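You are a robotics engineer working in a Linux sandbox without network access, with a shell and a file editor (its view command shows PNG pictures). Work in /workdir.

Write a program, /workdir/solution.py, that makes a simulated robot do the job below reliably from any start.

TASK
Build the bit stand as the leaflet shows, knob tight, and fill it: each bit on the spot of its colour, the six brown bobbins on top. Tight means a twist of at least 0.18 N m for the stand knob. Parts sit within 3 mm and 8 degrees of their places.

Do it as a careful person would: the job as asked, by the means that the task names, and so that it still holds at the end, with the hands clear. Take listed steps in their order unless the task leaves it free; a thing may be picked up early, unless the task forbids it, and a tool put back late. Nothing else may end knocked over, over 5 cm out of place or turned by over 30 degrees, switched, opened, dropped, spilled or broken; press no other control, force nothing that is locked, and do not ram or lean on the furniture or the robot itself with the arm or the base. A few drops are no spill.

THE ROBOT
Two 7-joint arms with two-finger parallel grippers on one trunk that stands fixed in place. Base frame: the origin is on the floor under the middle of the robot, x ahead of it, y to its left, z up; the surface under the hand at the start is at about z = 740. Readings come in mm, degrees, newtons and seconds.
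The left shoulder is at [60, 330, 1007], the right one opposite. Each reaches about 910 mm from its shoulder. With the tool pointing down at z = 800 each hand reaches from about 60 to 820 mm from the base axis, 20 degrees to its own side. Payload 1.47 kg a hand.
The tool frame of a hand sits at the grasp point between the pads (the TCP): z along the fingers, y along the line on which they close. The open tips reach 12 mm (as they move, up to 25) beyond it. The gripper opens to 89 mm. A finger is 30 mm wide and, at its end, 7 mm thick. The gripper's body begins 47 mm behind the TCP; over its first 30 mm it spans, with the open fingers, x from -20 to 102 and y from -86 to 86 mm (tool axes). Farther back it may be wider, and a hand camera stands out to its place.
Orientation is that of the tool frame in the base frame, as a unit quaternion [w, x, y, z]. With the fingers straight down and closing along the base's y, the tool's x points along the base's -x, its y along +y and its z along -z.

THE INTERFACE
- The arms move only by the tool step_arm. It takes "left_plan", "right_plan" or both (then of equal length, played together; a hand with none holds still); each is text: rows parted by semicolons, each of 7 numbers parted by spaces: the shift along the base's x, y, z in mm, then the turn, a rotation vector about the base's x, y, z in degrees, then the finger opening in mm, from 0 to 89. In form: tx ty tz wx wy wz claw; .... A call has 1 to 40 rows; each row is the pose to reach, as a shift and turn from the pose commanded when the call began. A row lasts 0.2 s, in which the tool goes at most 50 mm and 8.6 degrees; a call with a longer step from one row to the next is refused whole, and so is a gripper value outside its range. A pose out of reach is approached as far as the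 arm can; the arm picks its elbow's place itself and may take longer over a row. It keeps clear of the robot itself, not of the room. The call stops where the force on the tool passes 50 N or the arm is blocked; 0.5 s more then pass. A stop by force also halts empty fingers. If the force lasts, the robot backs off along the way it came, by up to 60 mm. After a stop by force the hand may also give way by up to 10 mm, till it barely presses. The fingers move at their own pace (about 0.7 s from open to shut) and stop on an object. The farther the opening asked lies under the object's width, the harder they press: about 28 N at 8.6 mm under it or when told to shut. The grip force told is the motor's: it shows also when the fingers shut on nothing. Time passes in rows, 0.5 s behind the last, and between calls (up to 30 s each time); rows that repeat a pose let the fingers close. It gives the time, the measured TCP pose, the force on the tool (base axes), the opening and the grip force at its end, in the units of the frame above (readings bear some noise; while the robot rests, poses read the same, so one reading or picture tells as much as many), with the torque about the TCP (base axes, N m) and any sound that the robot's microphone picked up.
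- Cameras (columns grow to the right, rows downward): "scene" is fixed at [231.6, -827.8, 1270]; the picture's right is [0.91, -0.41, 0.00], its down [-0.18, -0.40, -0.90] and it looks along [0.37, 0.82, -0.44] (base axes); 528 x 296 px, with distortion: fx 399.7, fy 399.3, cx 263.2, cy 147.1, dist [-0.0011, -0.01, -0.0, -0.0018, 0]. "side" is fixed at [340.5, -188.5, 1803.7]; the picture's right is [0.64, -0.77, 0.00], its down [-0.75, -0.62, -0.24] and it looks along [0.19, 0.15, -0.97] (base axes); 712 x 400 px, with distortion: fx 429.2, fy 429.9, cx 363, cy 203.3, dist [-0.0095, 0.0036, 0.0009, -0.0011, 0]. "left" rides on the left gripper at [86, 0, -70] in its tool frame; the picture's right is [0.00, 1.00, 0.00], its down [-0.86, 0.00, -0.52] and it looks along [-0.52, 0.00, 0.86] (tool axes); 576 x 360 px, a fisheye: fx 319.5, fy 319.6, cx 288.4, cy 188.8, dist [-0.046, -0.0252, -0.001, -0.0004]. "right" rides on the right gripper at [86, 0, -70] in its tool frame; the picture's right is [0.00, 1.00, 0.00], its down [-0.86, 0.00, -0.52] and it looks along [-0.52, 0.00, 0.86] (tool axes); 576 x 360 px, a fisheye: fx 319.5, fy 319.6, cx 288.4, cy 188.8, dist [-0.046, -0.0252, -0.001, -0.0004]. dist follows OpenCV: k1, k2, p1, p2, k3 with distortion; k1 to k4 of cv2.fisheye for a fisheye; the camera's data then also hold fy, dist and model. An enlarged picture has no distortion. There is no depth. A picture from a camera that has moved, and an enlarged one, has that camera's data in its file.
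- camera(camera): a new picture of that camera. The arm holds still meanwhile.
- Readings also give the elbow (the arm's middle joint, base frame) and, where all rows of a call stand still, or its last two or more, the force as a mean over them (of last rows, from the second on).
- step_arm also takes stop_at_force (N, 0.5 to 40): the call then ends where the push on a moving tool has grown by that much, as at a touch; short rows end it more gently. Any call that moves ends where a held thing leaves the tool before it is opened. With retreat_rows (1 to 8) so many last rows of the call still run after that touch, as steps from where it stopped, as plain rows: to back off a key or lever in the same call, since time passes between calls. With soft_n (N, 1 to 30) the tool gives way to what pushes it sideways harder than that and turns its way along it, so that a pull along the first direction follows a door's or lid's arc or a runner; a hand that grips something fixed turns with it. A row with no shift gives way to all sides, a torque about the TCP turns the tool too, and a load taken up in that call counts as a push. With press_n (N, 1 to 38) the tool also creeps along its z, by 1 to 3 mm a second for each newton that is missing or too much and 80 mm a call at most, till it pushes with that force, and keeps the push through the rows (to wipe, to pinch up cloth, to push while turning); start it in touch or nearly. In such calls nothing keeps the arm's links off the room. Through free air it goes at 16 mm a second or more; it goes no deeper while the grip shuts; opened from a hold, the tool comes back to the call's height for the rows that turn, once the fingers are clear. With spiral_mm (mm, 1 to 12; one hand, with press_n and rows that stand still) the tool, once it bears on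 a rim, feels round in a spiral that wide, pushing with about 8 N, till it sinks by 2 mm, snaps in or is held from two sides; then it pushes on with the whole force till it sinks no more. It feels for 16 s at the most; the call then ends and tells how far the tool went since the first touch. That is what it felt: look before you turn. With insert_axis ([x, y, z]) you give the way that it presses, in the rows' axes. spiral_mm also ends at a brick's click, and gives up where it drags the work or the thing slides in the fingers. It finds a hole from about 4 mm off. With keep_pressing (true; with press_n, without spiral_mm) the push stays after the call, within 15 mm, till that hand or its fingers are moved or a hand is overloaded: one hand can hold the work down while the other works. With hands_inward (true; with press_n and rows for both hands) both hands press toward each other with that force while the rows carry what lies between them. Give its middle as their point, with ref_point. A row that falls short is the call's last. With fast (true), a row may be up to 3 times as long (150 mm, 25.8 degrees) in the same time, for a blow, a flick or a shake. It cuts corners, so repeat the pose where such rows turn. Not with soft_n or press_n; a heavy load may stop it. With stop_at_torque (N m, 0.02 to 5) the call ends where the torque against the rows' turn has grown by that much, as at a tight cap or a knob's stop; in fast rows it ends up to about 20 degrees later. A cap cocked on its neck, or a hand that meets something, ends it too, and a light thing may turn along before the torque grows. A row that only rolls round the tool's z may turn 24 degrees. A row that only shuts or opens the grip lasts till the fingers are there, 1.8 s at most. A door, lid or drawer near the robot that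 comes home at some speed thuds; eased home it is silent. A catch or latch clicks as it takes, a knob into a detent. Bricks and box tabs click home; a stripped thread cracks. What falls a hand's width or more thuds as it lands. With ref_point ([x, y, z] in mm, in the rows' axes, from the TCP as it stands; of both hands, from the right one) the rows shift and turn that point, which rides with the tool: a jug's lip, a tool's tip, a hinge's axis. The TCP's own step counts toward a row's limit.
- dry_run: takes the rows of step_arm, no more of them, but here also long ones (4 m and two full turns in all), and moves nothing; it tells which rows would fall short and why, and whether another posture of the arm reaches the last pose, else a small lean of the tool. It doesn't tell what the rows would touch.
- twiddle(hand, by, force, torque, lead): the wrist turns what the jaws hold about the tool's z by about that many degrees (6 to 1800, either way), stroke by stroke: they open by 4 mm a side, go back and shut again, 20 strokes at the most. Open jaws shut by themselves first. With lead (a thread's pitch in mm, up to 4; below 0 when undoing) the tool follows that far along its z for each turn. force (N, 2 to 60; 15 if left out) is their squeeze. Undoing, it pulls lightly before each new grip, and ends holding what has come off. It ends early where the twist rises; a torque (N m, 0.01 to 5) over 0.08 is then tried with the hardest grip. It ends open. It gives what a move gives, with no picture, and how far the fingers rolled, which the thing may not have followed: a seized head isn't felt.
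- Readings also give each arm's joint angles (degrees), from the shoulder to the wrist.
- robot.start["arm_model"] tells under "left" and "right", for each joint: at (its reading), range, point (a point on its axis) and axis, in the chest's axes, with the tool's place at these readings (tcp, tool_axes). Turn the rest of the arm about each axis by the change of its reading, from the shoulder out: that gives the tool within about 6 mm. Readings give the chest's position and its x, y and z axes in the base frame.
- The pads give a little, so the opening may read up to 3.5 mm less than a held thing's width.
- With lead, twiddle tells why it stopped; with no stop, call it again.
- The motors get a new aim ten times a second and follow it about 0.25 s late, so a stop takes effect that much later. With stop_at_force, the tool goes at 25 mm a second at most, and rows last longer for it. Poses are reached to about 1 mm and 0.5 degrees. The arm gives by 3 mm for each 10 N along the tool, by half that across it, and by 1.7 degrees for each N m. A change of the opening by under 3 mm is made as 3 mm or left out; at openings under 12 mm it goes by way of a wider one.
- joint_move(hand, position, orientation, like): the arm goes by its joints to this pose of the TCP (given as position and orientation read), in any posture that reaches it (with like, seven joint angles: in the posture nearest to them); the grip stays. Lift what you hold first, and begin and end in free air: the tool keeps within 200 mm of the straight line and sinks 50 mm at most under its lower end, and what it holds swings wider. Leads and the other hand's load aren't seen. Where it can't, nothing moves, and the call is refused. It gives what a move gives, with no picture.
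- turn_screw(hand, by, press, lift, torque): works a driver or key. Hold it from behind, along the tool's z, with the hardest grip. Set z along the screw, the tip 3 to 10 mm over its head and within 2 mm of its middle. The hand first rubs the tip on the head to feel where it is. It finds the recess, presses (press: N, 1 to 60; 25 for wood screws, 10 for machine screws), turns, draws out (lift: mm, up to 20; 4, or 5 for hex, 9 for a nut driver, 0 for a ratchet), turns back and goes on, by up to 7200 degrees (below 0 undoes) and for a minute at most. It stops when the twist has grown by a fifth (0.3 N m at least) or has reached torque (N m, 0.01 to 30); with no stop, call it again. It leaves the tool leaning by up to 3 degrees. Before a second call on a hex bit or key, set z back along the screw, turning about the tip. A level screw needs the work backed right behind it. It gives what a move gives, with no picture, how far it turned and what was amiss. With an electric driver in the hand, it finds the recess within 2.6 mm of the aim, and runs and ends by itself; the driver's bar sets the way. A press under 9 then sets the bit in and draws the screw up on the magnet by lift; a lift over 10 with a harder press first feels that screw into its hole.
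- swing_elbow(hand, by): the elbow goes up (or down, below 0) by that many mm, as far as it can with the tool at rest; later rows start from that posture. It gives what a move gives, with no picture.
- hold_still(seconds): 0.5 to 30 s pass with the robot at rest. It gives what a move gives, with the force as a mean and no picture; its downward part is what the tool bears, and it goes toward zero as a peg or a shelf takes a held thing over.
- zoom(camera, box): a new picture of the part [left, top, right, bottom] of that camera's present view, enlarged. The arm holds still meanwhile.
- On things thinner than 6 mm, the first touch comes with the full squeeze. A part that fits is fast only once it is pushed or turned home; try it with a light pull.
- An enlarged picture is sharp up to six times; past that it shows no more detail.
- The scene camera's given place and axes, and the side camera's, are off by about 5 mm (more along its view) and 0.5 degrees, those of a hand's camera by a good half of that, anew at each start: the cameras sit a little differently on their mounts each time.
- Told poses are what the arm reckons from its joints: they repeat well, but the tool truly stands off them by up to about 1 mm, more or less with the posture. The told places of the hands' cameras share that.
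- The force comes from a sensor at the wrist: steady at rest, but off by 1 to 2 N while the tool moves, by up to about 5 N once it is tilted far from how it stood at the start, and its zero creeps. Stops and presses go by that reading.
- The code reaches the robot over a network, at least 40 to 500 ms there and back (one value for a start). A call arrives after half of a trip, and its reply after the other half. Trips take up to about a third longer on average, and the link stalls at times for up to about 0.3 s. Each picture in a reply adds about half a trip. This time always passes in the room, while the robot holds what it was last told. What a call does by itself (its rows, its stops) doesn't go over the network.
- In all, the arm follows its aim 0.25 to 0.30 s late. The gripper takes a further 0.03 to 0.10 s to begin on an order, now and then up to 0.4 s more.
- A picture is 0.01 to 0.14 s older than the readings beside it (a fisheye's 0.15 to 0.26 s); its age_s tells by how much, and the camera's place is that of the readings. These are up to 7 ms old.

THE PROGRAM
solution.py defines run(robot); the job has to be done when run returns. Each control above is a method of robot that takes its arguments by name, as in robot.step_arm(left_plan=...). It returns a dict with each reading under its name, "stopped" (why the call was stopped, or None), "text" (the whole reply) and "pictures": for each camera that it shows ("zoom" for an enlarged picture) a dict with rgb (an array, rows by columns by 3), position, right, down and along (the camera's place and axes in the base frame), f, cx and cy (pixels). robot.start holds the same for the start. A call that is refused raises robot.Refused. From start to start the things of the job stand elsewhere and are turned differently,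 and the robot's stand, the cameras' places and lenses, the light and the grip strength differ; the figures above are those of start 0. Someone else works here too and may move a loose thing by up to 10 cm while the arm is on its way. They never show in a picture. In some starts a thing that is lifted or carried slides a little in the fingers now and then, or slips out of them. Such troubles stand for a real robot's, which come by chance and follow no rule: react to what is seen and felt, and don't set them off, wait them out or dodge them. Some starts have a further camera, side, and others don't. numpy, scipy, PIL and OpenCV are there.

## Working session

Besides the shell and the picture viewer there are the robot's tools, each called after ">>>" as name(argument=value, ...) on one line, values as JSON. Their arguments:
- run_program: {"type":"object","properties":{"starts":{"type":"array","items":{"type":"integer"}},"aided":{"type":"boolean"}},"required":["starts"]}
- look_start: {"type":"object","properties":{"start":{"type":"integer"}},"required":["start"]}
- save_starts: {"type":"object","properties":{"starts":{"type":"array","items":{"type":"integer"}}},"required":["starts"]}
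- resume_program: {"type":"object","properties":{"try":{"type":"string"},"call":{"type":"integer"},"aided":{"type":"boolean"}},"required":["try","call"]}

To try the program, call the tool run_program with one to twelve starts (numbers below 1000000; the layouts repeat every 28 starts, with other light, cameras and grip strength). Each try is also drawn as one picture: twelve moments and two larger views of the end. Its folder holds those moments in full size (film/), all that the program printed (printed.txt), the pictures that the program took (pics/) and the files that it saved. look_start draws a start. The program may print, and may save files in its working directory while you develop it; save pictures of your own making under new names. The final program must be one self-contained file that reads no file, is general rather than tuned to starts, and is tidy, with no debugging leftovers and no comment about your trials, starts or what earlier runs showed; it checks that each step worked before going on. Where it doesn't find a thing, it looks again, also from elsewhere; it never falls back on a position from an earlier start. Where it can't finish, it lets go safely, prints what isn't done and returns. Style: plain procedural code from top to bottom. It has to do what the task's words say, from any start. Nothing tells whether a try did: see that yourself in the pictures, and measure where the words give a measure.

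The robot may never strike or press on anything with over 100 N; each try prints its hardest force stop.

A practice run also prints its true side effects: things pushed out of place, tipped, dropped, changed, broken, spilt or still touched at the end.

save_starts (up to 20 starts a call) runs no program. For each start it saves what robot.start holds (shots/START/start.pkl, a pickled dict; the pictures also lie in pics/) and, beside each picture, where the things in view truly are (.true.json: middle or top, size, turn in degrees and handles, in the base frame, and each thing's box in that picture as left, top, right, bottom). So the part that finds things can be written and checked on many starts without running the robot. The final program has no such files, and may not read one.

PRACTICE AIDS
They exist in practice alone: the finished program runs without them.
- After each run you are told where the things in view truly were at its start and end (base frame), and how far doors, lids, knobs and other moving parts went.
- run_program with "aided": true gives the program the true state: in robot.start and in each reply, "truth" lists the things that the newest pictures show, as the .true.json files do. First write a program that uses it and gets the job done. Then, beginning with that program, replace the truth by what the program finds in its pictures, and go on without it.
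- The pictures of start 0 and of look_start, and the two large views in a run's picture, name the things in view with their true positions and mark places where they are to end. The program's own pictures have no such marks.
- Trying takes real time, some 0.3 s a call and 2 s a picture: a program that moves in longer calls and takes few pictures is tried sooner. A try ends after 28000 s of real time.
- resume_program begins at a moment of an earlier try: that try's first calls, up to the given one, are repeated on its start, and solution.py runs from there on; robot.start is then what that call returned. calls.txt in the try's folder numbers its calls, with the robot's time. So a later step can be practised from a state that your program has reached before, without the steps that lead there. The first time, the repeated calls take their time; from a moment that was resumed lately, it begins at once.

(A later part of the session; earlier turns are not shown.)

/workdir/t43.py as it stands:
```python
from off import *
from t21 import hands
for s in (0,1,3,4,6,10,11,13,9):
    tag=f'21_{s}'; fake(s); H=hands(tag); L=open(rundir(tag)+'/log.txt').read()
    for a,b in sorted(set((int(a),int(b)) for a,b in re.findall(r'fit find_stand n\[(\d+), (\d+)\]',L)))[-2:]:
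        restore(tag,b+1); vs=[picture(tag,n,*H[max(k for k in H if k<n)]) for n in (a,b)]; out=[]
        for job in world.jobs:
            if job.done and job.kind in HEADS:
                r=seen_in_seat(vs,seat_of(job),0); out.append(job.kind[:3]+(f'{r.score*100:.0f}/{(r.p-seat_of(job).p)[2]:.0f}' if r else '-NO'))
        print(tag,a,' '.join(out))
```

```bash
cd /workdir; cat src/e_scene.py
```

```text
# ---------------------------------------------------------------- finding the mat, the racks, the leaflet and the base

CELL = 1.5  # of the map of the table
MAP = grid(310 + CELL * np.arange(400), -600 + CELL * np.arange(800), [0])[:, :, 0]
OVERHEAD = Record(eye=1e4 * UP, axes=np.diag([1.0, -1, -1]), f=1e4, centre=np.array([500, 500]), clear=np.ones((1000, 1000)))


def chroma(colour):
    return colour[..., [0, 2]] - colour[..., [1]]


def tint(view, colour):
    return chroma(colour) - rig.wood[view.hand]


def colours_at(views, points):
    """The tints seen at these points, from all views that show them."""
    return np.vstack([tint(view, sample(view.image, project(view, points[None])))[0, inside(view, project(view, points))]
                      for view in views])


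def edge_field(image, blur):
    """Per pixel, the direction across the edge there as a complex number of twice its angle, of size 0 to 1."""
    slope = (cv2.Sobel(image, -1, 1, 0) + 1j * cv2.Sobel(image, -1, 0, 1)) / 8
    field = np.sum(slope ** 2, -1) / (np.sum(np.abs(slope) ** 2, -1) + 0.025 ** 2)
    return cv2.GaussianBlur(np.dstack([field.real, field.imag]).astype(np.float32), (0, 0), blur)


def table_map(views, z, measure):
    """The mean over the views of a measure of their pictures, laid flat on the map at this height."""
    total, count = 0, 1e-6
    for view in views:
        pixels = project(view, MAP + z * UP)
        shown = inside(view, pixels, 8)[..., None]
        total, count = total + shown * measure(view, sample(cv2.blur(view.image, (3, 3)), pixels)), count + shown
    return total / count


def match_flat(views, shape, z, angles, allowed=True):
    """The place and turn at which the shape, seen from above at this height, lies best on edges."""
    field = np.fft.fft2(table_map(views, z, lambda view, image: edge_field(image, 1.2)) @ [1, 1j])
    points, normals = outline(OVERHEAD, shape, np.zeros(3), np.eye(3))
    across = normals @ [1j, -1]
    best = (-1, None, None)
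    for angle in angles:
        cells = np.rint(points @ spin(angle).T / CELL).astype(int)
        pattern = np.zeros(field.shape, np.complex64)
        np.add.at(pattern, (cells[:, 0], cells[:, 1]), (across * np.exp(-1j * np.radians(angle))) ** 2 / len(points))
        score = np.fft.ifft2(field * np.fft.fft2(pattern).conj()).real * allowed
        if score.max() > best[0]:
            best = (score.max(), MAP[np.unravel_index(score.argmax(), score.shape)] + z * UP, spin(angle))
    return best[1:]


def showing(views, points):
    return [view for view in views if inside(view, project(view, np.atleast_2d(points))).any()]


def showing_whole(views, point, radius):
    return [view for view in views if inside(view, project(view, point + ring(radius, 0, count=12))).all()]


def find_base(views, z, leeway):
    """Finds the base by its rim and spots, with its top near this height; their colours tell how it is turned."""
    p, R = match_flat(views, BASE_SHAPE[:10] + [(ring(BASE_RADIUS, -1, count=90), 0)], z, range(0, 36, 2))
    views = showing(views, p + BASE_SOCKETS)
    p, R, _ = fit(views, BASE_SHAPE, p, R, freedom((2, 2, leeway), (0, 0, 1.5)))
    seen = {i: colours_at(views, p + R @ foot + ring(11, 0)) for i, foot in enumerate(BASE_SOCKETS) if views}
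    seen = {i: np.median(tints, 0) for i, tints in seen.items() if len(tints) > 8}
    if len(seen) < 6:
        raise Setback("the base is not in sight")
    R = R @ spin(36 * np.argmin([sum(length(seen[i] - TINTS[SPOTS[i - k]]) for i in seen) for k in range(10)]))
    screens = [body for job in world.jobs if job.done for body in bodies(out_of(p, R, job))]
    p, R, score = fit(views, BASE_SHAPE, p, R, freedom((0.5, 0.5, 0), (0, 0, 0.5)), screens, scales=(1, 0.3))
    if score < 0.35:
        raise Setback("the base is not in sight")
    world.base = Record(p=p, R=R)


def find_slab(views, size, posts, z, angles):
    shape = [(slab(size, 0), 0)]
    p, R = match_flat(views, shape, z, angles)
    p, R, _ = fit(views, shape + sockets_shape(posts), p, R, freedom((1.5, 1.5, 0), (0, 0, angles[1] - angles[0])))
    return Record(p=p, R=R, size=size, posts=posts)


def find_leaflet(views):
    """The leaflet's foot is where the table beyond the mat turns paper white."""
    paper = table_map(views, world.table, lambda view, image: 1.0 * (tint(view, image) @ [-1, 1] > 0.17)[..., None])[..., 0] > 0.5
    beyond = (MAP - world.mat.p) @ world.mat.R[:, 0] > MAT_SIZE[0] / 2 + 4
    patch = cv2.morphologyEx((paper & beyond).astype(np.uint8), cv2.MORPH_OPEN, np.ones((3, 5)))
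    columns = np.flatnonzero(patch.sum(0) > 4)
    foot = MAP[patch.argmax(0)[columns], columns]
    world.leaflet = None
    if len(foot) > 100:
        foot = foot[np.abs(foot[:, 0] - np.median(foot[:, 0])) < 15]
        windows = np.abs(foot[:, 1] - MAP[0, :, 1:2]) < LEAFLET_SIZE[1] / 2
        middle = MAP[0, windows.sum(1) == windows.sum(1).max(), 1].mean()
        along = np.median(foot[len(foot) // 2:] - foot[:(len(foot) + 1) // 2], 0)
        p, R = np.array([np.median(foot[:, 0]), middle, world.table]), spin(azimuth(along) - 90) @ turn([0, LEAFLET_LEAN - 90, 0])
        p, R, _ = fit(views, [(slab(LEAFLET_SIZE, 0) + [LEAFLET_SIZE[0] / 2, 0, 0], 0)], p, R, freedom((2, 6, 0), (0, 0, 0.5)))
        world.leaflet = Record(p=p, R=R)


def find_furnishings(views):
    mat_top = world.base.p[2] - BASE_THICKNESS
    world.table = mat_top - MAT_THICKNESS
    world.mat = find_slab(views, MAT_SIZE, np.empty((0, 3)), mat_top, np.arange(-10, 10.1, 0.5))
    near = azimuth(world.mat.R[:, 0]) + np.arange(-12, 12.1, 1.5)
    world.racks = [find_slab(views, size, posts, mat_top + RACK_THICKNESS, near) for size, posts in RACKS]
    find_leaflet(views)


def ground(points):
    """The height of the table, mat, rack or base under each point."""
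    height = np.full(np.shape(points)[:-1], world.table)
    for top in [world.mat] + world.racks:
        height = np.where((np.abs((points - top.p) @ top.R[:, :2]) < np.array(top.size) / 2).all(-1), top.p[2], height)
    return np.where(length(flat(points - world.base.p)) < BASE_RADIUS, world.base.p[2], height)


def behind_leaflet(points):
    if world.leaflet is None:
        return np.zeros(np.shape(points)[:-1], bool)
    local = (flat(points) - flat(world.leaflet.p)) @ world.leaflet.R
    return (local[..., 0] > 5) & (np.abs(local[..., 1]) < LEAFLET_SIZE[1] / 2 + 40)


# ---------------------------------------------------------------- finding the loose parts

AXES = np.vstack([UP * np.cos(np.radians(tilt)) + ring(np.sin(np.radians(tilt)), 0, count=count) for tilt, count in
                  ((0, 1), (15, 12), (35, 24), (55, 45), (76, 72), (90, 72), (110, 72), (130, 45), (155, 18), (180, 1))])


def depth_below(kind, axis):
    """How far the part reaches below its waist when its axis points this way."""
    z, radius = np.vstack(PROFILES[kind]).T
    rise = np.asarray(axis)[..., 2:]
    return np.max(radius * np.sqrt(np.maximum(1 - rise ** 2, 0)) - z * rise, -1)


def girth(kind):
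    return 2 * PROFILES[kind][-1][:, 1].max()


def along_ray(view, pixel, z):
    ray = np.append((pixel - view.centre) / view.f, 1) @ view.axes
    return view.eye + np.multiply.outer((z - view.eye[2]) / ray[2], ray)


def bodies(part):
    return [placed(part, points) for points, _ in SHAPES[part.kind]]


def likeness(view, kind, colours):
    """How well (0 to 1) colours of this view suit a kind of part."""
    spread = 0.15 if kind in SEATS else 0.08 + 0.1 * length(np.subtract(TINTS[kind], TINTS["grey"]))
    darkest, lightest = SHADES.get(kind, (-1.2, 0.7))
    light = colours.mean(-1) - view.level
    return np.exp(-0.5 * (length(tint(view, colours) - TINTS[kind]) / spread) ** 4) * (light > darkest) * (light < lightest)


def sheen(middle, one_side, other_side):
    """How much (0 to 1) the middle looks like a steel shank between its sides."""
    brighter = np.maximum(middle[..., 2] - np.maximum(one_side[..., 2], other_side[..., 2]), 0)
    unlike = np.sqrt(np.maximum(np.sum((middle - one_side) * (middle - other_side), -1), 0))
    return np.maximum(brighter / (brighter + 0.08), 0.6 * unlike / (unlike + 0.15))


def peaks(values, size, least):
    rows, columns = np.nonzero((values == cv2.dilate(values, np.ones((size, size)))) & (values > least))
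    return np.c_[columns, rows]


def patch_hints(likes):
    """Patches of a part's colour."""
    for kind, like in likes.items():
        core = 8 if kind in SEATS else 3
        like = cv2.morphologyEx(like, cv2.MORPH_CLOSE, np.ones((1, 1) if kind == "grey" else (8, 8)))
        patch = cv2.GaussianBlur(like, (0, 0), core) - cv2.GaussianBlur(like, (0, 0), 3 * core + 3)
        yield from ((kind, pixel) for pixel in peaks(patch, 11, 0.4))


def disc_hints(image, likes):
    """Grey discs: the grey bit on its head shows nothing else."""
    spokes = grid(np.arange(-13, 14), np.arange(-13, 14)) @ [1j, 1]
    rim = (np.abs(np.abs(spokes) - girth("grey") / 2) < 0.8) * np.exp(2j * np.angle(spokes))
    rim, disc, field = rim / np.abs(rim).sum(), np.abs(spokes) < 9, edge_field(image, 0.7)
    roundness = cv2.filter2D(field[..., 0], -1, rim.real) + cv2.filter2D(field[..., 1], -1, rim.imag)
    grey = cv2.filter2D(likes["grey"], -1, disc / disc.sum()) > 0.85
    yield from (("grey", pixel) for pixel in peaks(roundness * grey, 11, 0.35))


def shank_hints(image, likes):
    """Heads at the ends of bright thin lines."""
    ways, lines = heading(np.arange(0, 180, 6))[:, :2], []
    for x, y in ways:
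        shifts = [np.array([[1, 0, k * y], [0, 1, -k * x]]) for k in (-3, 3)]
        sides = [cv2.warpAffine(image, shift, image.shape[1::-1], borderMode=cv2.BORDER_REPLICATE) for shift in shifts]
        stroke = cv2.line(np.zeros((27, 27), np.float32), *((round(13 + k * x), round(13 + k * y)) for k in (-12, 12)), 1)
        lines.append(cv2.filter2D(sheen(image, *sides), -1, stroke / stroke.sum()))
    lines = np.array(lines)
    for column, row in peaks(lines.max(0), 13, 0.45):
        for side in (-1, 1):
            path = [column, row] + side * np.outer(np.arange(17, 25), ways[lines[:, row, column].argmax()])
            yield from ((kind, path.mean(0)) for kind in HEADS if sample(likes[kind], path[None]).mean() > 0.5)


def hints(view):
    """Kinds and pixels of possible parts, from the picture scaled to a pixel per mm."""
    scale = length(along_ray(view, view.centre, world.table + 15) - view.eye) / view.f
    image = cv2.resize(view.image, None, fx=scale, fy=scale, interpolation=cv2.INTER_AREA)
    likes = {kind: likeness(view, kind, image).astype(np.float32) for kind in TINTS}
    found = [*patch_hints(likes), *disc_hints(image, likes), *shank_hints(image, likes)]
    return [(kind, (pixel + 0.5) / scale - 0.5) for kind, pixel in found]


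def shank_sheen(view, kind, waists, axes):
    """For rows of poses of a bit, the mean sheen along its shank; a neutral 0.3 where that is out of sight."""
    heights = np.r_[-8, -4, np.linspace(3, HEADS[kind][0][0] - 2, 10)] - WAIST[kind]
    line = waists[:, None] + heights[:, None] * axes[:, None]
    across = np.cross(axes, unit(view.eye - waists))
    pixels = [project(view, line + k * unit(across)[:, None]) for k in (0, -3, 3)]
    facing = np.sum(axes * unit(view.eye - waists), 1, keepdims=True)
    bare = (heights[-1] + 2 - heights) * length(across)[:, None] > facing * girth(kind) / 2
    marks = np.where(bare & inside(view, pixels[0]), sheen(*(sample(view.image, row) for row in pixels)), 0.3)
    return marks[:, 2:].mean(1) * (1 - 0.7 * marks[:, :2].min(1) ** 2)


def credit(view, kind, waists, axes):
    """For rows of poses, how well (0 to 1) the view bears them out: the part's colour just inside its rim, another outside."""
    z, radius = np.vstack(PROFILES[kind][kind in HEADS:]).T
    sight = frame(waists - view.eye)
    around = (sight @ ring(1, 0, count=16).T).transpose(0, 2, 1)
    rise = np.sum(around * axes[:, None], -1, keepdims=True)
    k = np.argmax(z * rise + radius * np.sqrt(np.maximum(1 - rise ** 2, 0)), -1)[..., None]
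    rim = z[k] * axes[:, None] + radius[k] * unit(around - rise * axes[:, None])
    rim, around = (np.hstack([v, (v + np.roll(v, 1, 1)) / 2]) for v in (rim, around))
    pixels = [project(view, waists[:, None] + rim + step * around) for step in (-1.6, 1.6)]
    within, without = (sample(view.image, row) for row in pixels)
    contrast = length(within - without)
    marks = (0.15 + 0.85 * likeness(view, kind, within)) * contrast / (contrast + 0.15) * (1 - 0.5 * likeness(view, kind, without) * (kind != "grey"))
    head = np.where(inside(view, pixels[1]), marks, 0.25).mean(1)
    return np.sqrt(head * (0.15 + 0.85 * shank_sheen(view, kind, waists, axes))) if kind in HEADS else head


def floors_at(view, pixel):
    """The heights on which a part at this pixel could rest."""
    tier_top = world.base.p[2] + SEATS["tier"] + TIER_SOCKETS[0, 2]
    off_axis = length(flat(along_ray(view, pixel, tier_top + 7) - world.base.p)) if job_of("tier").done else np.inf
    return [ground(along_ray(view, pixel, world.table + 20))] * int(off_axis > 38) + [tier_top] * int(off_axis < 65)


def best_poses(views, kind, pixel, floor):
    """Tries the ways in which a part near this pixel of the first view could rest; the likeliest one (of a knob: either way round)."""
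    slant = np.abs(AXES[:, 2])
    odds = np.where((slant < (0.22 if kind in SEATS else 0.4)) | (slant == 1), 1, 0.8)
    waists, axes = along_ray(views[0], pixel, floor + depth_below(kind, AXES)) + 4 * flat(AXES) * (kind == "knob"), AXES
    for final in (False, True):
        score = np.mean([credit(view, kind, waists, axes) for view in views], 0) * odds
        if not final:
            chosen = np.r_[np.argsort(-score)[:10], 0, -1]
            shifts = np.vstack([0 * UP, ring(0.09 * girth(kind), 0, count=8), ring(0.2 * girth(kind), 0, count=14)])
            waists, axes, odds = (waists[chosen, None] + shifts).reshape(-1, 3), *(np.repeat(v[chosen], len(shifts), 0) for v in (axes, odds))
    best = [np.argmax(score * (side * axes @ axes[score.argmax()] > 0)) for side in ((1, -1) if kind == "knob" else (1,))]
    return [Record(kind=kind, p=waists[i], R=frame(axes[i]), score=score[i]) for i in best]


def across_sight(view, part, shift, tilt, depth=0):
    """A part's freedom to shift across the line of sight, to tilt, and to shift along that line."""
    return np.vstack([freedom((shift, shift, depth), axes=frame(part.p - view.eye)),
                      freedom(turns=(tilt, tilt, tilt * (part.kind == "tier")), axes=part.R)])


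def refit(views, part, ways, screens=(), shape=None):
    """The part's pose from these views, near the given one."""
    facing = unit(np.mean([view.eye for view in views], 0) - part.p) @ part.R[:, 2]
    faces = [(height, radius) for side, height, radius in FACES.get(part.kind, []) if side * facing > 0.4]
    rings = [(ring(radius, height - WAIST[part.kind]), 4 + i) for i, (height, radius) in enumerate(faces)]
    p, R, score = fit(views, (shape or SHAPES[part.kind]) + rings, part.p, part.R, ways, screens)
    return Record(kind=part.kind, p=p, R=R, score=score)


def same_place(one, another):
    """Whether two guesses claim the same head or the same shank."""
    middles = [placed(part, PROFILES[part.kind][0][:, 0].mean() * UP) for part in (one, another)]
    reach = 0.35 * (girth(one.kind) + girth(another.kind))
    return length(flat(one.p - another.p)) < reach or (
        length(flat(middles[0] - middles[1])) < 14 and abs(np.cross(one.R[:, 2], another.R[:, 2])[2]) < 0.15
        and abs(np.cross(one.R[:, 2], middles[0] - middles[1])[2]) < 3 and one.R[:, 2] @ another.R[:, 2] < 0)


def find_tier(views):
    """The tier is found by the rim of its disc, anywhere off the base."""
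    z = world.table + 18
    p, _ = match_flat(views, [(ring(45, 0, count=90), 0)], z, [0], length(flat(MAP - world.base.p)) > 110)
    views = showing(views, p)
    views = [view for view in views if view.hand == views[0].hand]
    if not views:
        return []
    guesses = [Record(kind="tier", p=p + (WAIST["tier"] - 11) * UP, R=spin(angle)) for angle in range(0, 60, 12)]
    tier = max((refit(views, guess, across_sight(views[0], guess, 4, 5, 3)) for guess in guesses), key=lambda guess: guess.score)
    tier = refit(views, tier, across_sight(views[0], tier, 3, 4, 2))
    return [changed(tier, score=tier.score + 0.15)]


def mean_credit(views, part):
    return np.mean([credit(view, part.kind, part.p[None], part.R[None, :, 2]) for view in views])


def wholeness(views, part):
    """How well (0 to 1) the part's outline lies on edges all the way round."""
    traces = [(view, *outline(view, SHAPES[part.kind], part.p, part.R)) for view in views]
    clarity = np.concatenate([edge_profiles(*trace, 1).max(1) for trace in traces if len(trace[1])] or [[0]])
    return np.exp(np.log(clarity + 0.05).mean())


def certainty(views, part):
    """How sure (0 to 1) a fitted guess is. A grey head has the mat's colour, so it takes an unbroken outline to tell one."""
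    looks = mean_credit(views, part)
    return min(wholeness(views, part), looks + 0.12) + 0.03 if part.kind == "grey" else np.sqrt(part.score * looks)


def detect(views, kinds):
    """The parts of these kinds that the views show, the surest first."""
    guesses = []
    for view in views:
        for kind, pixel in hints(view):
            for floor in floors_at(view, pixel) if kind in kinds and inside(view, pixel, 8) else []:
                point = along_ray(view, pixel, floor + 7)
                if not behind_leaflet(point):
                    seeing = [view] + [v for v in showing_whole(views, point, 18) if v is not view and v.hand == view.hand]
                    guesses += [(guess, seeing) for guess in best_poses(seeing, kind, pixel, floor)]
    parts = find_tier(views) if "tier" in kinds and views else []
    for guess, seeing in sorted(guesses, key=lambda entry: -entry[0].score):
        if guess.score > 0.3 and not any(same_place(part, guess) and part.score > 0.65 and part.kind in HEADS for part in parts):
            part = refit(seeing, guess, across_sight(seeing[0], guess, 1.5, 6, 4 * (len(seeing) > 1)))
            parts.append(changed(part, score=certainty(seeing, part)))
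    parts.sort(key=lambda part: -part.score)
    return [part for i, part in enumerate(parts) if part.score > 0.45 and not any(same_place(part, surer) for surer in parts[:i])]
```

```bash
cd /workdir; cat src/c_eye.py src/d_models.py
```

```text
# ---------------------------------------------------------------- hand cameras

CAMERA_AT = np.array([86.3, 0.0, -69.8])
CAMERA_AXES = frame([-0.517, 0, 0.856], [0, 1, 0])


def camera_pose(eye, target, outward):
    """The tool pose that puts the camera at eye, looking at target, with the fingers on the side opposite to outward."""
    along = unit(target - eye)
    R = frame(along, np.cross(along, outward)) @ CAMERA_AXES.T
    return eye - R @ CAMERA_AT, R


def look(hand, target, span, wait=0.6):
    """An enlarged picture that shows about span mm around the target."""
    if wait:
        command("hold_still", seconds=wait)
    p, R = pose(hand)
    lens = rig.lens[hand]
    x, y, z = ray = (R.T @ (target - p) - CAMERA_AT - rig.offset[hand][:3]) @ CAMERA_AXES
    angle = np.arctan2(np.hypot(x, y), z)
    radius = lens["f"] * angle * (1 + lens["dist"][0] * angle ** 2 + lens["dist"][1] * angle ** 4)
    half = int(np.clip(lens["f"] * np.arctan(span / 2 / length(ray)), 40, 170))
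    height, width = lens["rgb"].shape[:2]
    middle = np.clip([lens["cx"], lens["cy"]] + radius * unit([x, y]), half, [width - half, height - half])
    u, v = (int(c) for c in middle)
    picture = command("zoom", camera=hand, box=[u - half, v - half, u + half, v + half])["pictures"]["zoom"]
    return view_of(picture, hand)


def view_of(picture, hand):
    image = np.log(cv2.GaussianBlur(picture["rgb"].astype(np.float32), (0, 0), 0.9) + 12)
    tool = frame(picture["along"], np.array(picture["right"])) @ CAMERA_AXES.T
    view = mounted(Record(hand=hand, image=image, level=np.median(image[::8, ::8].mean(2)), f=picture["f"], tool=tool,
                          centre=np.array([picture["cx"], picture["cy"]]), tcp=picture["position"] - tool @ CAMERA_AT))
    clear = np.ones(image.shape[:2], np.uint8)
    for points, _ in finger_shape(opening(hand)):
        finger = np.vstack([points, points + [0, 10 * np.sign(points[0, 1]), -30]])
        cv2.fillConvexPoly(clear, cv2.convexHull(project(view, view.tcp + finger @ tool.T).astype(np.int32)), 0)
    view.clear = cv2.erode(clear, np.ones((5, 5)))
    return view


def mounted(view, offset=None):
    """The view from a camera that sits off its told place by a shift and a turn in the tool's axes."""
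    offset = rig.offset[view.hand] if offset is None else offset
    return changed(view, eye=view.tcp + view.tool @ (CAMERA_AT + offset[:3]), axes=(view.tool @ turn(offset[3:]) @ CAMERA_AXES).T)


def project(view, points):
    c = (points - view.eye) @ view.axes.T
    return c[..., :2] / np.maximum(c[..., 2:], 1) * view.f + view.centre


def inside(view, pixels, margin=3):
    """Whether pixels lie in the picture and clear of the fingers."""
    nearest = np.clip(pixels, margin, np.array(view.clear.shape[::-1]) - 1 - margin)
    return (nearest == pixels).all(-1) & (view.clear[nearest[..., 1].astype(int), nearest[..., 0].astype(int)] > 0)


def sample(image, pixels):
    pixels = pixels.astype(np.float32)
    return cv2.remap(image, pixels[..., 0], pixels[..., 1], cv2.INTER_LINEAR, borderMode=cv2.BORDER_REPLICATE)


def seen_at(view, points):
    """The colours seen at a table of points."""
    return sample(view.image, project(view, points))


# ---------------------------------------------------------------- fitting a shape's outline to pictures
# A shape is a list of convex parts (points, rank). A part of rank above 0 hides the outlines of parts of no higher rank.

def hull(view, points):
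    pixels = project(view, points)
    order = cv2.convexHull(pixels.astype(np.float32), returnPoints=False)[:, 0]
    order = np.append(order, order[0])
    sides = np.diff(pixels[order], axis=0)
    return Record(points=points[order], pixels=pixels[order], sides=length(sides) + 1e-9, normals=unit(sides[:, ::-1] * [1, -1]),
                  low=pixels.min(0), high=pixels.max(0))


def covers(part, pixels):
    return (pixels @ part.normals.T - np.sum(part.pixels[:-1] * part.normals, 1)).max(1) < 1.5


def outline(view, shape, p, R, screens=()):
    """Points along a shape's visible outline, denser where it bends, and its normals in the picture. Screens stand before it."""
    parts = [(hull(view, points @ R.T + p), rank) for points, rank in shape]
    blocks = parts + [(hull(view, points), np.inf) for points in screens]
    found_points, found_normals = [], []
    for part, rank in parts:
        bends = length(np.roll(part.normals, 1, 0) - np.roll(part.normals, -1, 0))
        weights = part.sides + bends * part.sides.sum() / 30
        ends = np.cumsum(weights)
        along = np.arange(1, ends[-1], max(3, ends[-1] / 300))
        k = np.searchsorted(ends, along)
        share = ((ends[k] - along) / weights[k])[:, None]
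        points = part.points[k] * share + part.points[k + 1] * (1 - share)
        pixels = project(view, points)
        keep = inside(view, pixels)
        for block, block_rank in blocks:
            if block is not part and block_rank >= max(rank, 1) and (block.low < part.high).all() and (block.high > part.low).all():
                keep &= ~covers(block, pixels)
        found_points.append(points[keep])
        found_normals.append(part.normals[k][keep])
    return np.vstack(found_points), np.vstack(found_normals)


def edge_profiles(view, points, normals, reach):
    """How clear (0 to 1) an edge along the outline is, at every half pixel across it."""
    steps = np.arange(-reach - 1, reach + 1.01, 0.5)
    line = project(view, points)[:, None] + steps[None, :, None] * normals[:, None]
    tangents = (normals[:, ::-1] * [1, -1])[:, None]
    before, here, after = (sample(view.image, line + k * tangents) for k in (-1.5, 0, 1.5))
    mean = (before + here + after) / 3
    strength = np.maximum(length(mean[:, 4:] - mean[:, :-4]) / 2 - 0.7 * length(after - before)[:, 2:-2] / 3, 0)
    return strength / (strength + 0.04)


def outline_motion(view, points, normals, pivot):
    """The pixels that outline points move along their normals for each mm of shift and degree of turn."""
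    c = (points - view.eye) @ view.axes.T
    gain = np.c_[normals, -np.sum(normals * c[:, :2], 1) / c[:, 2]] * (view.f / c[:, 2:]) @ view.axes
    return np.c_[gain, np.radians(np.cross(points - pivot, gain))]


def profile_at(profiles, offsets):
    rows, width = profiles.shape
    columns = np.clip(np.rint(offsets * 2 + (width - 1) / 2).astype(np.int32), 0, width - 1)
    return profiles.ravel()[columns + np.arange(rows) * width]


def nearest_edges(profiles, offsets):
    rows, width = np.arange(len(profiles)), profiles.shape[1]
    steps = (np.arange(width) - (width - 1) / 2) / 2
    k = np.clip((profiles * np.exp(-0.5 * ((steps - offsets[:, None]) / 1.5) ** 2)).argmax(1), 2, width - 3)
    for _ in range(2):
        left, here, right = profiles[rows, k - 1], profiles[rows, k], profiles[rows, k + 1]
        k = np.clip(k + (right > here) - (left > np.maximum(here, right)), 2, width - 3)
    left, here, right = profiles[rows, k - 2], profiles[rows, k], profiles[rows, k + 2]
    return steps[k] + np.clip(0.5 * (left - right) / np.minimum(left - 2 * here + right, -1e-4), -0.5, 0.5), here


def freedom(shifts=(0, 0, 0), turns=(0, 0, 0), axes=np.eye(3)):
    """The ways in which a fit may change a pose, each by its likely amount, along and about the given axes."""
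    return np.array([np.r_[axes[:, i] * s, 0, 0, 0] for i, s in enumerate(shifts) if s]
                    + [np.r_[0, 0, 0, axes[:, i] * a] for i, a in enumerate(turns) if a])


def fit(views, shape, p, R, ways, screens=(), scales=(1, 0.3, 0.1)):
    """The pose near (p, R) in which the shape's outline lies best on edges in all views, and how well it does (0 to 1)."""
    chance = np.random.default_rng(0)
    total, score = np.zeros(len(ways)), 0.0
    for scale in scales:
        traces = [(view, *outline(view, shape, p, R, screens)) for view in views]
        if sum(len(points) for _, points, _ in traces) < 20:
            return p, R, 0.0
        motion = np.vstack([outline_motion(*trace, p) for trace in traces]) @ ways.T
        reach = int(np.clip(2.5 * scale * length(motion).max() + 3, 5, 80))
        profiles = np.vstack([edge_profiles(*trace, reach) for trace in traces if len(trace[1])])
        some = slice(None, None, max(1, len(motion) // 250))
        change, spread = np.zeros(len(ways)), np.eye(len(ways)) * scale ** 2
        blur = scale * np.sqrt(np.mean(length(motion) ** 2))
        while blur > 0.7:
            blurred = cv2.GaussianBlur(profiles[some], (0, 0), sigmaX=max(0.6 * blur, 1), sigmaY=0.01)
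            trials = np.vstack([change, chance.multivariate_normal(change, spread, 500)])
            merit = profile_at(blurred, trials @ motion[some].T).mean(1) - 0.003 * length(trials + total) ** 2
            best = trials[np.argsort(-merit)[:25]]
            change, spread, blur = best[:5].mean(0), 0.6 * np.cov(best.T) + 0.25 * spread, 0.62 * blur
        for _ in range(3):
            edges, clarity = nearest_edges(profiles, motion @ change)
            weight = clarity ** 2 / (1 + ((edges - motion @ change) / 0.7) ** 2)
            change = np.linalg.solve(motion.T @ (weight[:, None] * motion) + np.eye(len(ways)), motion.T @ (weight * edges) - total)
        total += change
        p, R = p + change @ ways[:, :3], turn(change @ ways[:, 3:]) @ R
        score = float(profile_at(profiles, motion @ change).mean())
    return p, R, score


# ---------------------------------------------------------------- shapes of the parts and of the hand
# Every part is a turned body. Its frame sits on its axis at its waist, with z upward as assembled.

SHANK = 1.45  # radius
HEADS = {  # (height above the shank's tip, radius)
    "grey": [(32, 11), (39, 11), (41, 3)],
    "green": [(30, 5.4), (42, 9.7)],
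    "blue": [(36.1 + 7.9 * np.sin(a), 7.9 * np.cos(a)) for a in np.radians(np.arange(-75, 91, 15))],
    "orange": [(28, 6.5), (38, 6.5), (41.5, 5.9), (44.5, 4.5), (48, 1.3)],
    "pink": [(30, 8), (42, 8), (42.7, 3)],
    "purple": [(32, 9.5), (34, 11), (39, 11), (41, 9.5)],
    "red": [(31, 10.1), (42, 10.1)],
    "yellow": [(33, 11.1), (41, 11.1)],
    "black": [(27.1, 6), (42.3, 6), (47.1, 2.8)],
    "white": [(28, 7), (36, 7), (48, 1.4)],
    "brown": [(29.1, 6.5), (42, 6.5)],
}
LOWER_BITS = ("grey", "green", "blue", "orange", "pink", "purple", "red", "yellow", "black", "white")  # the leaflet's order
SPOTS = ("white", "black", "yellow", "red", "purple", "pink", "orange", "blue", "green", "grey")  # anticlockwise from above
BASE_RADIUS, BASE_THICKNESS, ROD_HEIGHT, THREAD_PITCH = 90.0, 21.3, 98.5, 1.5
SOCKET_HEIGHT, SOCKET_FLOOR = 12.3, -0.5  # above the wood
MAT_THICKNESS, RACK_THICKNESS = 9.0, 4.0
BASE_SOCKETS = ring(66, 0, count=10)
TIER_SOCKETS = ring(34.3, 11, count=6)
SEATS = {"spacer": 0.0, "tier": 30.3, "knob": 87.7}  # heights above the base's top

SHANK_PROFILE = [(0, 0.65), (0.4, 1.15), (1.2, SHANK)]
PROFILES = {colour: [SHANK_PROFILE + [(head[0][0], SHANK)], head] for colour, head in HEADS.items()}
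PROFILES["spacer"] = [[(0, 14.5), (0.5, 15), (29.5, 15), (30, 14.5)]]
PROFILES["tier"] = [[(0, 45), (11, 45)], [(11, 10.9), (57.7, 10.9)]]
PROFILES["knob"] = [[(0, 11.2), (18.3, 11.2)], [(18.3, 15.1), (28, 15.1), (33.5, 9)]]
FACES = {  # circles on the end faces: (the way they face, height, radius)
    "spacer": [(1, 30, 14.5), (1, 30, 5.2), (-1, 0, 14.5), (-1, 0, 5.2)],
    "tier": [(1, 57.7, 10.9), (1, 57.7, 5)],
    "knob": [(1, 33.5, 9), (-1, 0, 11.2), (-1, 0, 4.2)],
}
WAIST = {"grey": 35.5, "green": 40.5, "blue": 36.1, "orange": 34, "pink": 36, "purple": 36.5, "red": 36.5, "yellow": 37,
         "black": 34.7, "white": 32.5, "brown": 35.5, "spacer": 15, "tier": 46, "knob": 23}  # height at which a part is gripped
PROFILES = {kind: [np.array(profile) - [WAIST[kind], 0] for profile in profiles] for kind, profiles in PROFILES.items()}
SHADES = {"grey": (-0.6, 0.25), "white": (0.25, 2), "black": (-3, -0.55), "brown": (-1.2, 0.5), "spacer": (-3, 0.1), "knob": (-3, 0.1)}
TINTS = {"grey": (-0.17, 0.24), "green": (-0.6, -0.12), "blue": (-0.51, 0.62), "orange": (0.36, -0.37), "pink": (0.26, 0.33),
         "purple": (0.17, 0.76), "red": (0.7, 0.1), "yellow": (0.01, -0.79), "black": (-0.17, 0.26), "white": (-0.15, 0.19),
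         "brown": (0.22, -0.09), "spacer": (0.16, 0.03), "knob": (0.16, 0.03)}  # log red and blue over green, against the base's wood


def socket_shape(foot):
    top = foot[2] + SOCKET_HEIGHT
    return [(solid([(foot[2], 4.9), (top - 0.5, 4.9), (top, 4.4)], foot, 20), 2), (ring(3.05, top, foot, 20), 3)]


def sockets_shape(feet):
    return [part for foot in feet for part in socket_shape(foot)]


def slab(size, z):
    return grid([-size[0] / 2, size[0] / 2], [-size[1] / 2, size[1] / 2], [z]).reshape(-1, 3)


SHAPES = {kind: [(solid(profile), rank + 1) for rank, profile in enumerate(profiles)] for kind, profiles in PROFILES.items()}
SHAPES["tier"] += sockets_shape(TIER_SOCKETS - WAIST["tier"] * UP)
BASE_SHAPE = [(ring(14.4, 0, foot), 0) for foot in BASE_SOCKETS] + sockets_shape(BASE_SOCKETS)
ROD_SHAPE = [(solid([(0, 4), (ROD_HEIGHT - 1, 4), (ROD_HEIGHT, 3)]), 3)]
MAT_SIZE, LEAFLET_SIZE, LEAFLET_LEAN = (310, 761), (297, 420), 20
RACKS = [((88, 204), grid([-26.8, 26.8], np.arange(-2, 3) * 42.3, [0]).reshape(-1, 3)),  # size, posts
         ((82, 115), grid([-24.7, 24.7], np.arange(-1, 2) * 42.4, [0]).reshape(-1, 3))]


def finger_drop(width):
    """How much less far the fingers reach at this opening than when nearly shut."""
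    return 54.9 - np.sqrt(55 ** 2 - (width / 2 - 9) ** 2)


def finger_shape(width):
    shape = []
    for half, inner, outer, back, front, corner in ((15, 0, 2, -13.5, 23.5, 3), (16, 2, 7, -15.5, 25, 4)):
        arc = corner * heading(np.arange(0, 91, 22.5))[:, :2]
        quarter = arc + [half - corner, (front - back) / 2 - corner]
        rim = np.vstack([quarter * signs for signs in ((1, 1), (1, -1), (-1, 1), (-1, -1))])
        rim[:, 1] += (front + back) / 2 - finger_drop(width)
        for side in (-1, 1):
            faces = [np.insert(rim, 1, side * (width / 2 + y), 1) for y in (inner, outer)]
            shape.append((np.vstack(faces), 2 if inner == 0 else 1))
    return shape
```

```bash
cd /workdir; timeout 500 python t43.py
```

```text
21_0 696 gre69/-0 gre60/-1 blu78/-1 ora71/-1 pin74/0 pur71/-2 red67/-3 yel72/-1 bla88/-2 whi77/-0
21_1 836 gre59/0 gre64/-1 blu70/0 ora77/0 pin72/1 pur75/0 red83/-2 yel78/-1 bla87/-1 whi65/1
21_3 826 gre67/-1 gre60/-1 blu78/-1 ora78/-1 pin69/-0 pur70/-2 red66/-2 yel79/-1 bla91/-2 whi73/-0
21_3 972 gre68/-0 gre60/-1 blu78/-1 ora80/-1 pin69/0 pur70/-2 red63/-0 yel79/-1 bla91/-2 whi72/0 bro84/-0
21_4 746 gre68/3 gre61/2 blu77/3 ora71/2 pin77/3 pur73/2 red67/1 yel74/2 bla89/2 whi79/4
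21_6 1094 gre75/0 gre71/-1 blu82/1 ora74/1 pin-NO pur-NO red-NO yel71/-0 bla91/0 whi75/0 bro-NO
21_6 1114 gre67/1 gre63/-1 blu81/0 ora79/0 pin72/1 pur71/2 red67/-1 yel72/0 bla88/-0 whi69/1 bro81/1
21_10 789 gre66/0 gre61/-0 blu79/-0 ora75/-1 pin69/0 pur72/-1 red65/0 yel74/-1 bla87/-1 whi65/-4
21_11 1265 gre73/0 gre72/-0 blu83/1 ora77/1 pin70/1 pur74/0 red70/-2 yel72/-1 bla91/-0 whi77/1
21_13 876 gre62/-1 gre48/-2 blu75/-1 ora-NO pin-NO pur68/-0 red-NO yel77/-2 bla88/-2 whi70/-1
21_13 894 gre73/-1 gre69/-1 blu81/-0 ora74/-1 pin71/2 pur79/-0 red-NO yel70/-2 bla91/-1 whi79/-0
21_9 717 gre60/-1 gre67/-1 blu84/-1 ora86/-1 pin73/0 pur79/-0 red63/-0 yel72/-1 bla71/-1 whi65/-0
```

```bash
cd /workdir; cat dev.py; cat tmp/ed.py; cat ov.py; cat lg.py; cat mm.py
```

```text
"dev harness: logs calls, keeps views"
import sys,os,time,pickle,traceback
import numpy as np,cv2
import main as M
from off import draw,rgb_of
np.set_printoptions(precision=2,suppress=True,linewidth=220)
class Cut(BaseException): pass
class Proxy:
    def __init__(s,r): s._r=r; s.start=r.start; s.Refused=r.Refused; s.n=0; s.verbose=True; s.deadline=1e18
    def __getattr__(s,name):
        f=getattr(s._r,name)
        def g(**k):
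            t=time.time(); s.n+=1
            if t>s.deadline: raise Cut('time')
            try: r=f(**k)
            except s.Refused as e:
                print(f'   #{s.n} {name} REFUSED {e}'); s.n-=1; raise
            h=k.get('hand') or k.get('camera') or ('left' if 'left_plan' in k else 'right' if 'right_plan' in k else None)
            if name not in('zoom','hold_still','camera','dry_run') and s.verbose:
                o={a:b for a,b in k.items() if a not in('hand','left_plan','right_plan','orientation','like','position')}
                n=k[h+'_plan'].count(';')+1 if name=='step_arm' else ''
                print(f"   #{s.n} {name} {h[0]}{n} {o or ''} t{r['t']:.0f} p{np.array(r[h+'_position'])} w{r[h+'_grip_width']} g{r[h+'_gripper_force']} F{np.array(r[h+'_ft_force'])} M{r[h+'_moment'][2]} J{np.array(r[h+'_joint angles']).round().astype(int)}",('STOP '+str(r['stopped'])) if r['stopped'] else '', '|'.join(l for l in r['text'].split('\n') if not l.startswith(('left_','right_','t:','chest','stopped','stops so','hardest')) and 'joints allow' not in l)[:400])
            return r
        return g
def begin(robot):
    tag=os.path.basename(os.getcwd())
    sys.stdout=open('log.txt','w',buffering=1)
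    return Proxy(robot)
def keep(name,im):
    os.makedirs('dbg',exist_ok=True); keep.n=getattr(keep,'n',0)+1
    cv2.imwrite(f'dbg/{keep.n:03d}_{name}.jpg',im,[cv2.IMWRITE_JPEG_QUALITY,90])
NAME={'barrel stone':'pink','bullet stone':'orange','ball stone':'blue','cup stone':'green','saucer stone':'grey','felt cone':'white','rubber point':'black','bristle wheel':'yellow','flap wheel':'red','buffing wheel':'purple','sanding bobbin':'brown'}
def true_pose(t):
    a=np.radians(t['yaw']-90); tl=np.radians(t['tilt']); z=np.array([np.cos(a)*np.sin(tl),np.sin(a)*np.sin(tl),np.cos(tl)])
    return np.array(t['centre'])-z*t['size'][2]/2,M.frame(z)
def truths(s):
    import glob,json
    seen={}
    for f in glob.glob(f'/workdir/shots/{s}/**/*.true.json',recursive=True):
        d=json.load(open(f))
        for t in (d if isinstance(d,list) else d['things']): seen[t['name'],tuple(t['centre'])]=t
    return list(seen.values())
def start_no(): return int(os.path.basename(os.getcwd()).split('start')[1].split('_')[0])
def sub(f,a,b,n=1):
    s=open(f'/workdir/src/{f}.py').read(); assert s.count(a)>=1,(f,a[:60]); assert n==0 or s.count(a)==n,(f,a[:60],s.count(a)); open(f'/workdir/src/{f}.py','w').write(s.replace(a,b))
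def cut(f,name,new):
    "replace a top-level def"
    import re
    s=open(f'/workdir/src/{f}.py').read(); m=re.search(r'^def '+name+r'\(.*?(?=^\S|\Z)',s,re.S|re.M); assert m,name
    body=m[0]; tail=body[len(body.rstrip('\n')):]
    open(f'/workdir/src/{f}.py','w').write(s[:m.start()]+((new.strip('\n')+tail) if new else '')+s[m.end():])
"ov.py run [starts]: one-line-per-job overview"
import sys,glob,re
for d in sorted(glob.glob(f'/workdir/runs/{sys.argv[1].zfill(3)}_start*'),key=lambda d:int(d.split('start')[1].split('_')[0])):
    if sys.argv[2:] and d.split('start')[1] not in sys.argv[2:]: continue
    o=''; tb=False; last=None
    for l in open(d+'/log.txt'):
        l=l.rstrip()
        m=re.match(r'=== (\w+).* call (\d+)',l)
        if m: o+=(f' {m[1]}' if m[1]!=last else '')+f'@{m[2]}'; last=m[1]
        elif l.startswith('Traceback'): tb=True
        elif l.startswith('END'): o+=' '+l
        elif l and not l.startswith((' ','TRY','not done')) and not l.startswith('During') and not (tb and l.startswith('main.')): o+=' ['+re.sub(r'^\w+( bit| bobbin)?: (the )?','',l)[:70]+']'
    print(d.split('/')[-1],o,'\n')
"lg.py run_start lo hi : compact log between calls"
import sys,glob,re
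d=sorted(glob.glob(f'/workdir/runs/{sys.argv[1].split("_")[0].zfill(3)}_start{sys.argv[1].split("_")[1]}*'))[0]
rs=[tuple(map(int,a.split('-'))) for a in sys.argv[2:]]; n=0
for l in open(d+'/log.txt'):
    m=re.match(r'\s+#(\d+)',l)
    if m: n=int(m[1])
    if any(a<=n<=b for a,b in rs):
        l=re.sub(r'\w+ joints allow.*?\]','',l); l=re.sub(r'; the commanded pose is now.*','',l); l=re.sub(r'\s+',' ',l).replace('[ ','[').replace('step_arm','sa').replace('joint_move','jm').replace('stop_at_force','saf').replace('stopped in row','row').replace('the force on the tool changed by as much as was asked','touch')
        l=re.sub(r'\((left|right) hand\)','',l)
        print(l[:260])
"mm.py run_start n1 n2 ... : montage of dbg pictures (prefix match or a-b range) -> tmp/m.png"
import sys,glob,os,cv2,numpy as np
d=sorted(glob.glob(f'/workdir/runs/{sys.argv[1].split("_")[0].zfill(3)}_start{sys.argv[1].split("_")[1]}*'))[0]
fs=sorted(glob.glob(d+'/dbg/*.jpg')); sel=[]; W=int(os.environ.get('W',320)); 
for a in sys.argv[2:]:
    name=None
    if ':' in a: a,name=a.split(':')
    lo,hi=map(int,a.split('-')) if '-' in a else (int(a),int(a))
    sel+=[f for f in fs if lo<=int(os.path.basename(f)[:4])<=hi and (not name or name in os.path.basename(f))]
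cols=min(len(sel),1280//W); rows=-(-len(sel)//cols); M=np.zeros((rows*W,cols*W,3),np.uint8)
for k,f in enumerate(sel):
    im=cv2.imread(f); s=W/max(im.shape[:2]); im=cv2.resize(im,None,fx=s,fy=s,interpolation=cv2.INTER_AREA if s<1 else cv2.INTER_CUBIC)[:W,:W]
    y,x=k//cols*W,k%cols*W; M[y:y+im.shape[0],x:x+im.shape[1]]=im; cv2.putText(M,os.path.basename(f)[:-4],(x+3,y+13),0,0.45,(0,255,255),1)
cv2.imwrite('/workdir/tmp/m.png',M); print(len(sel))
```

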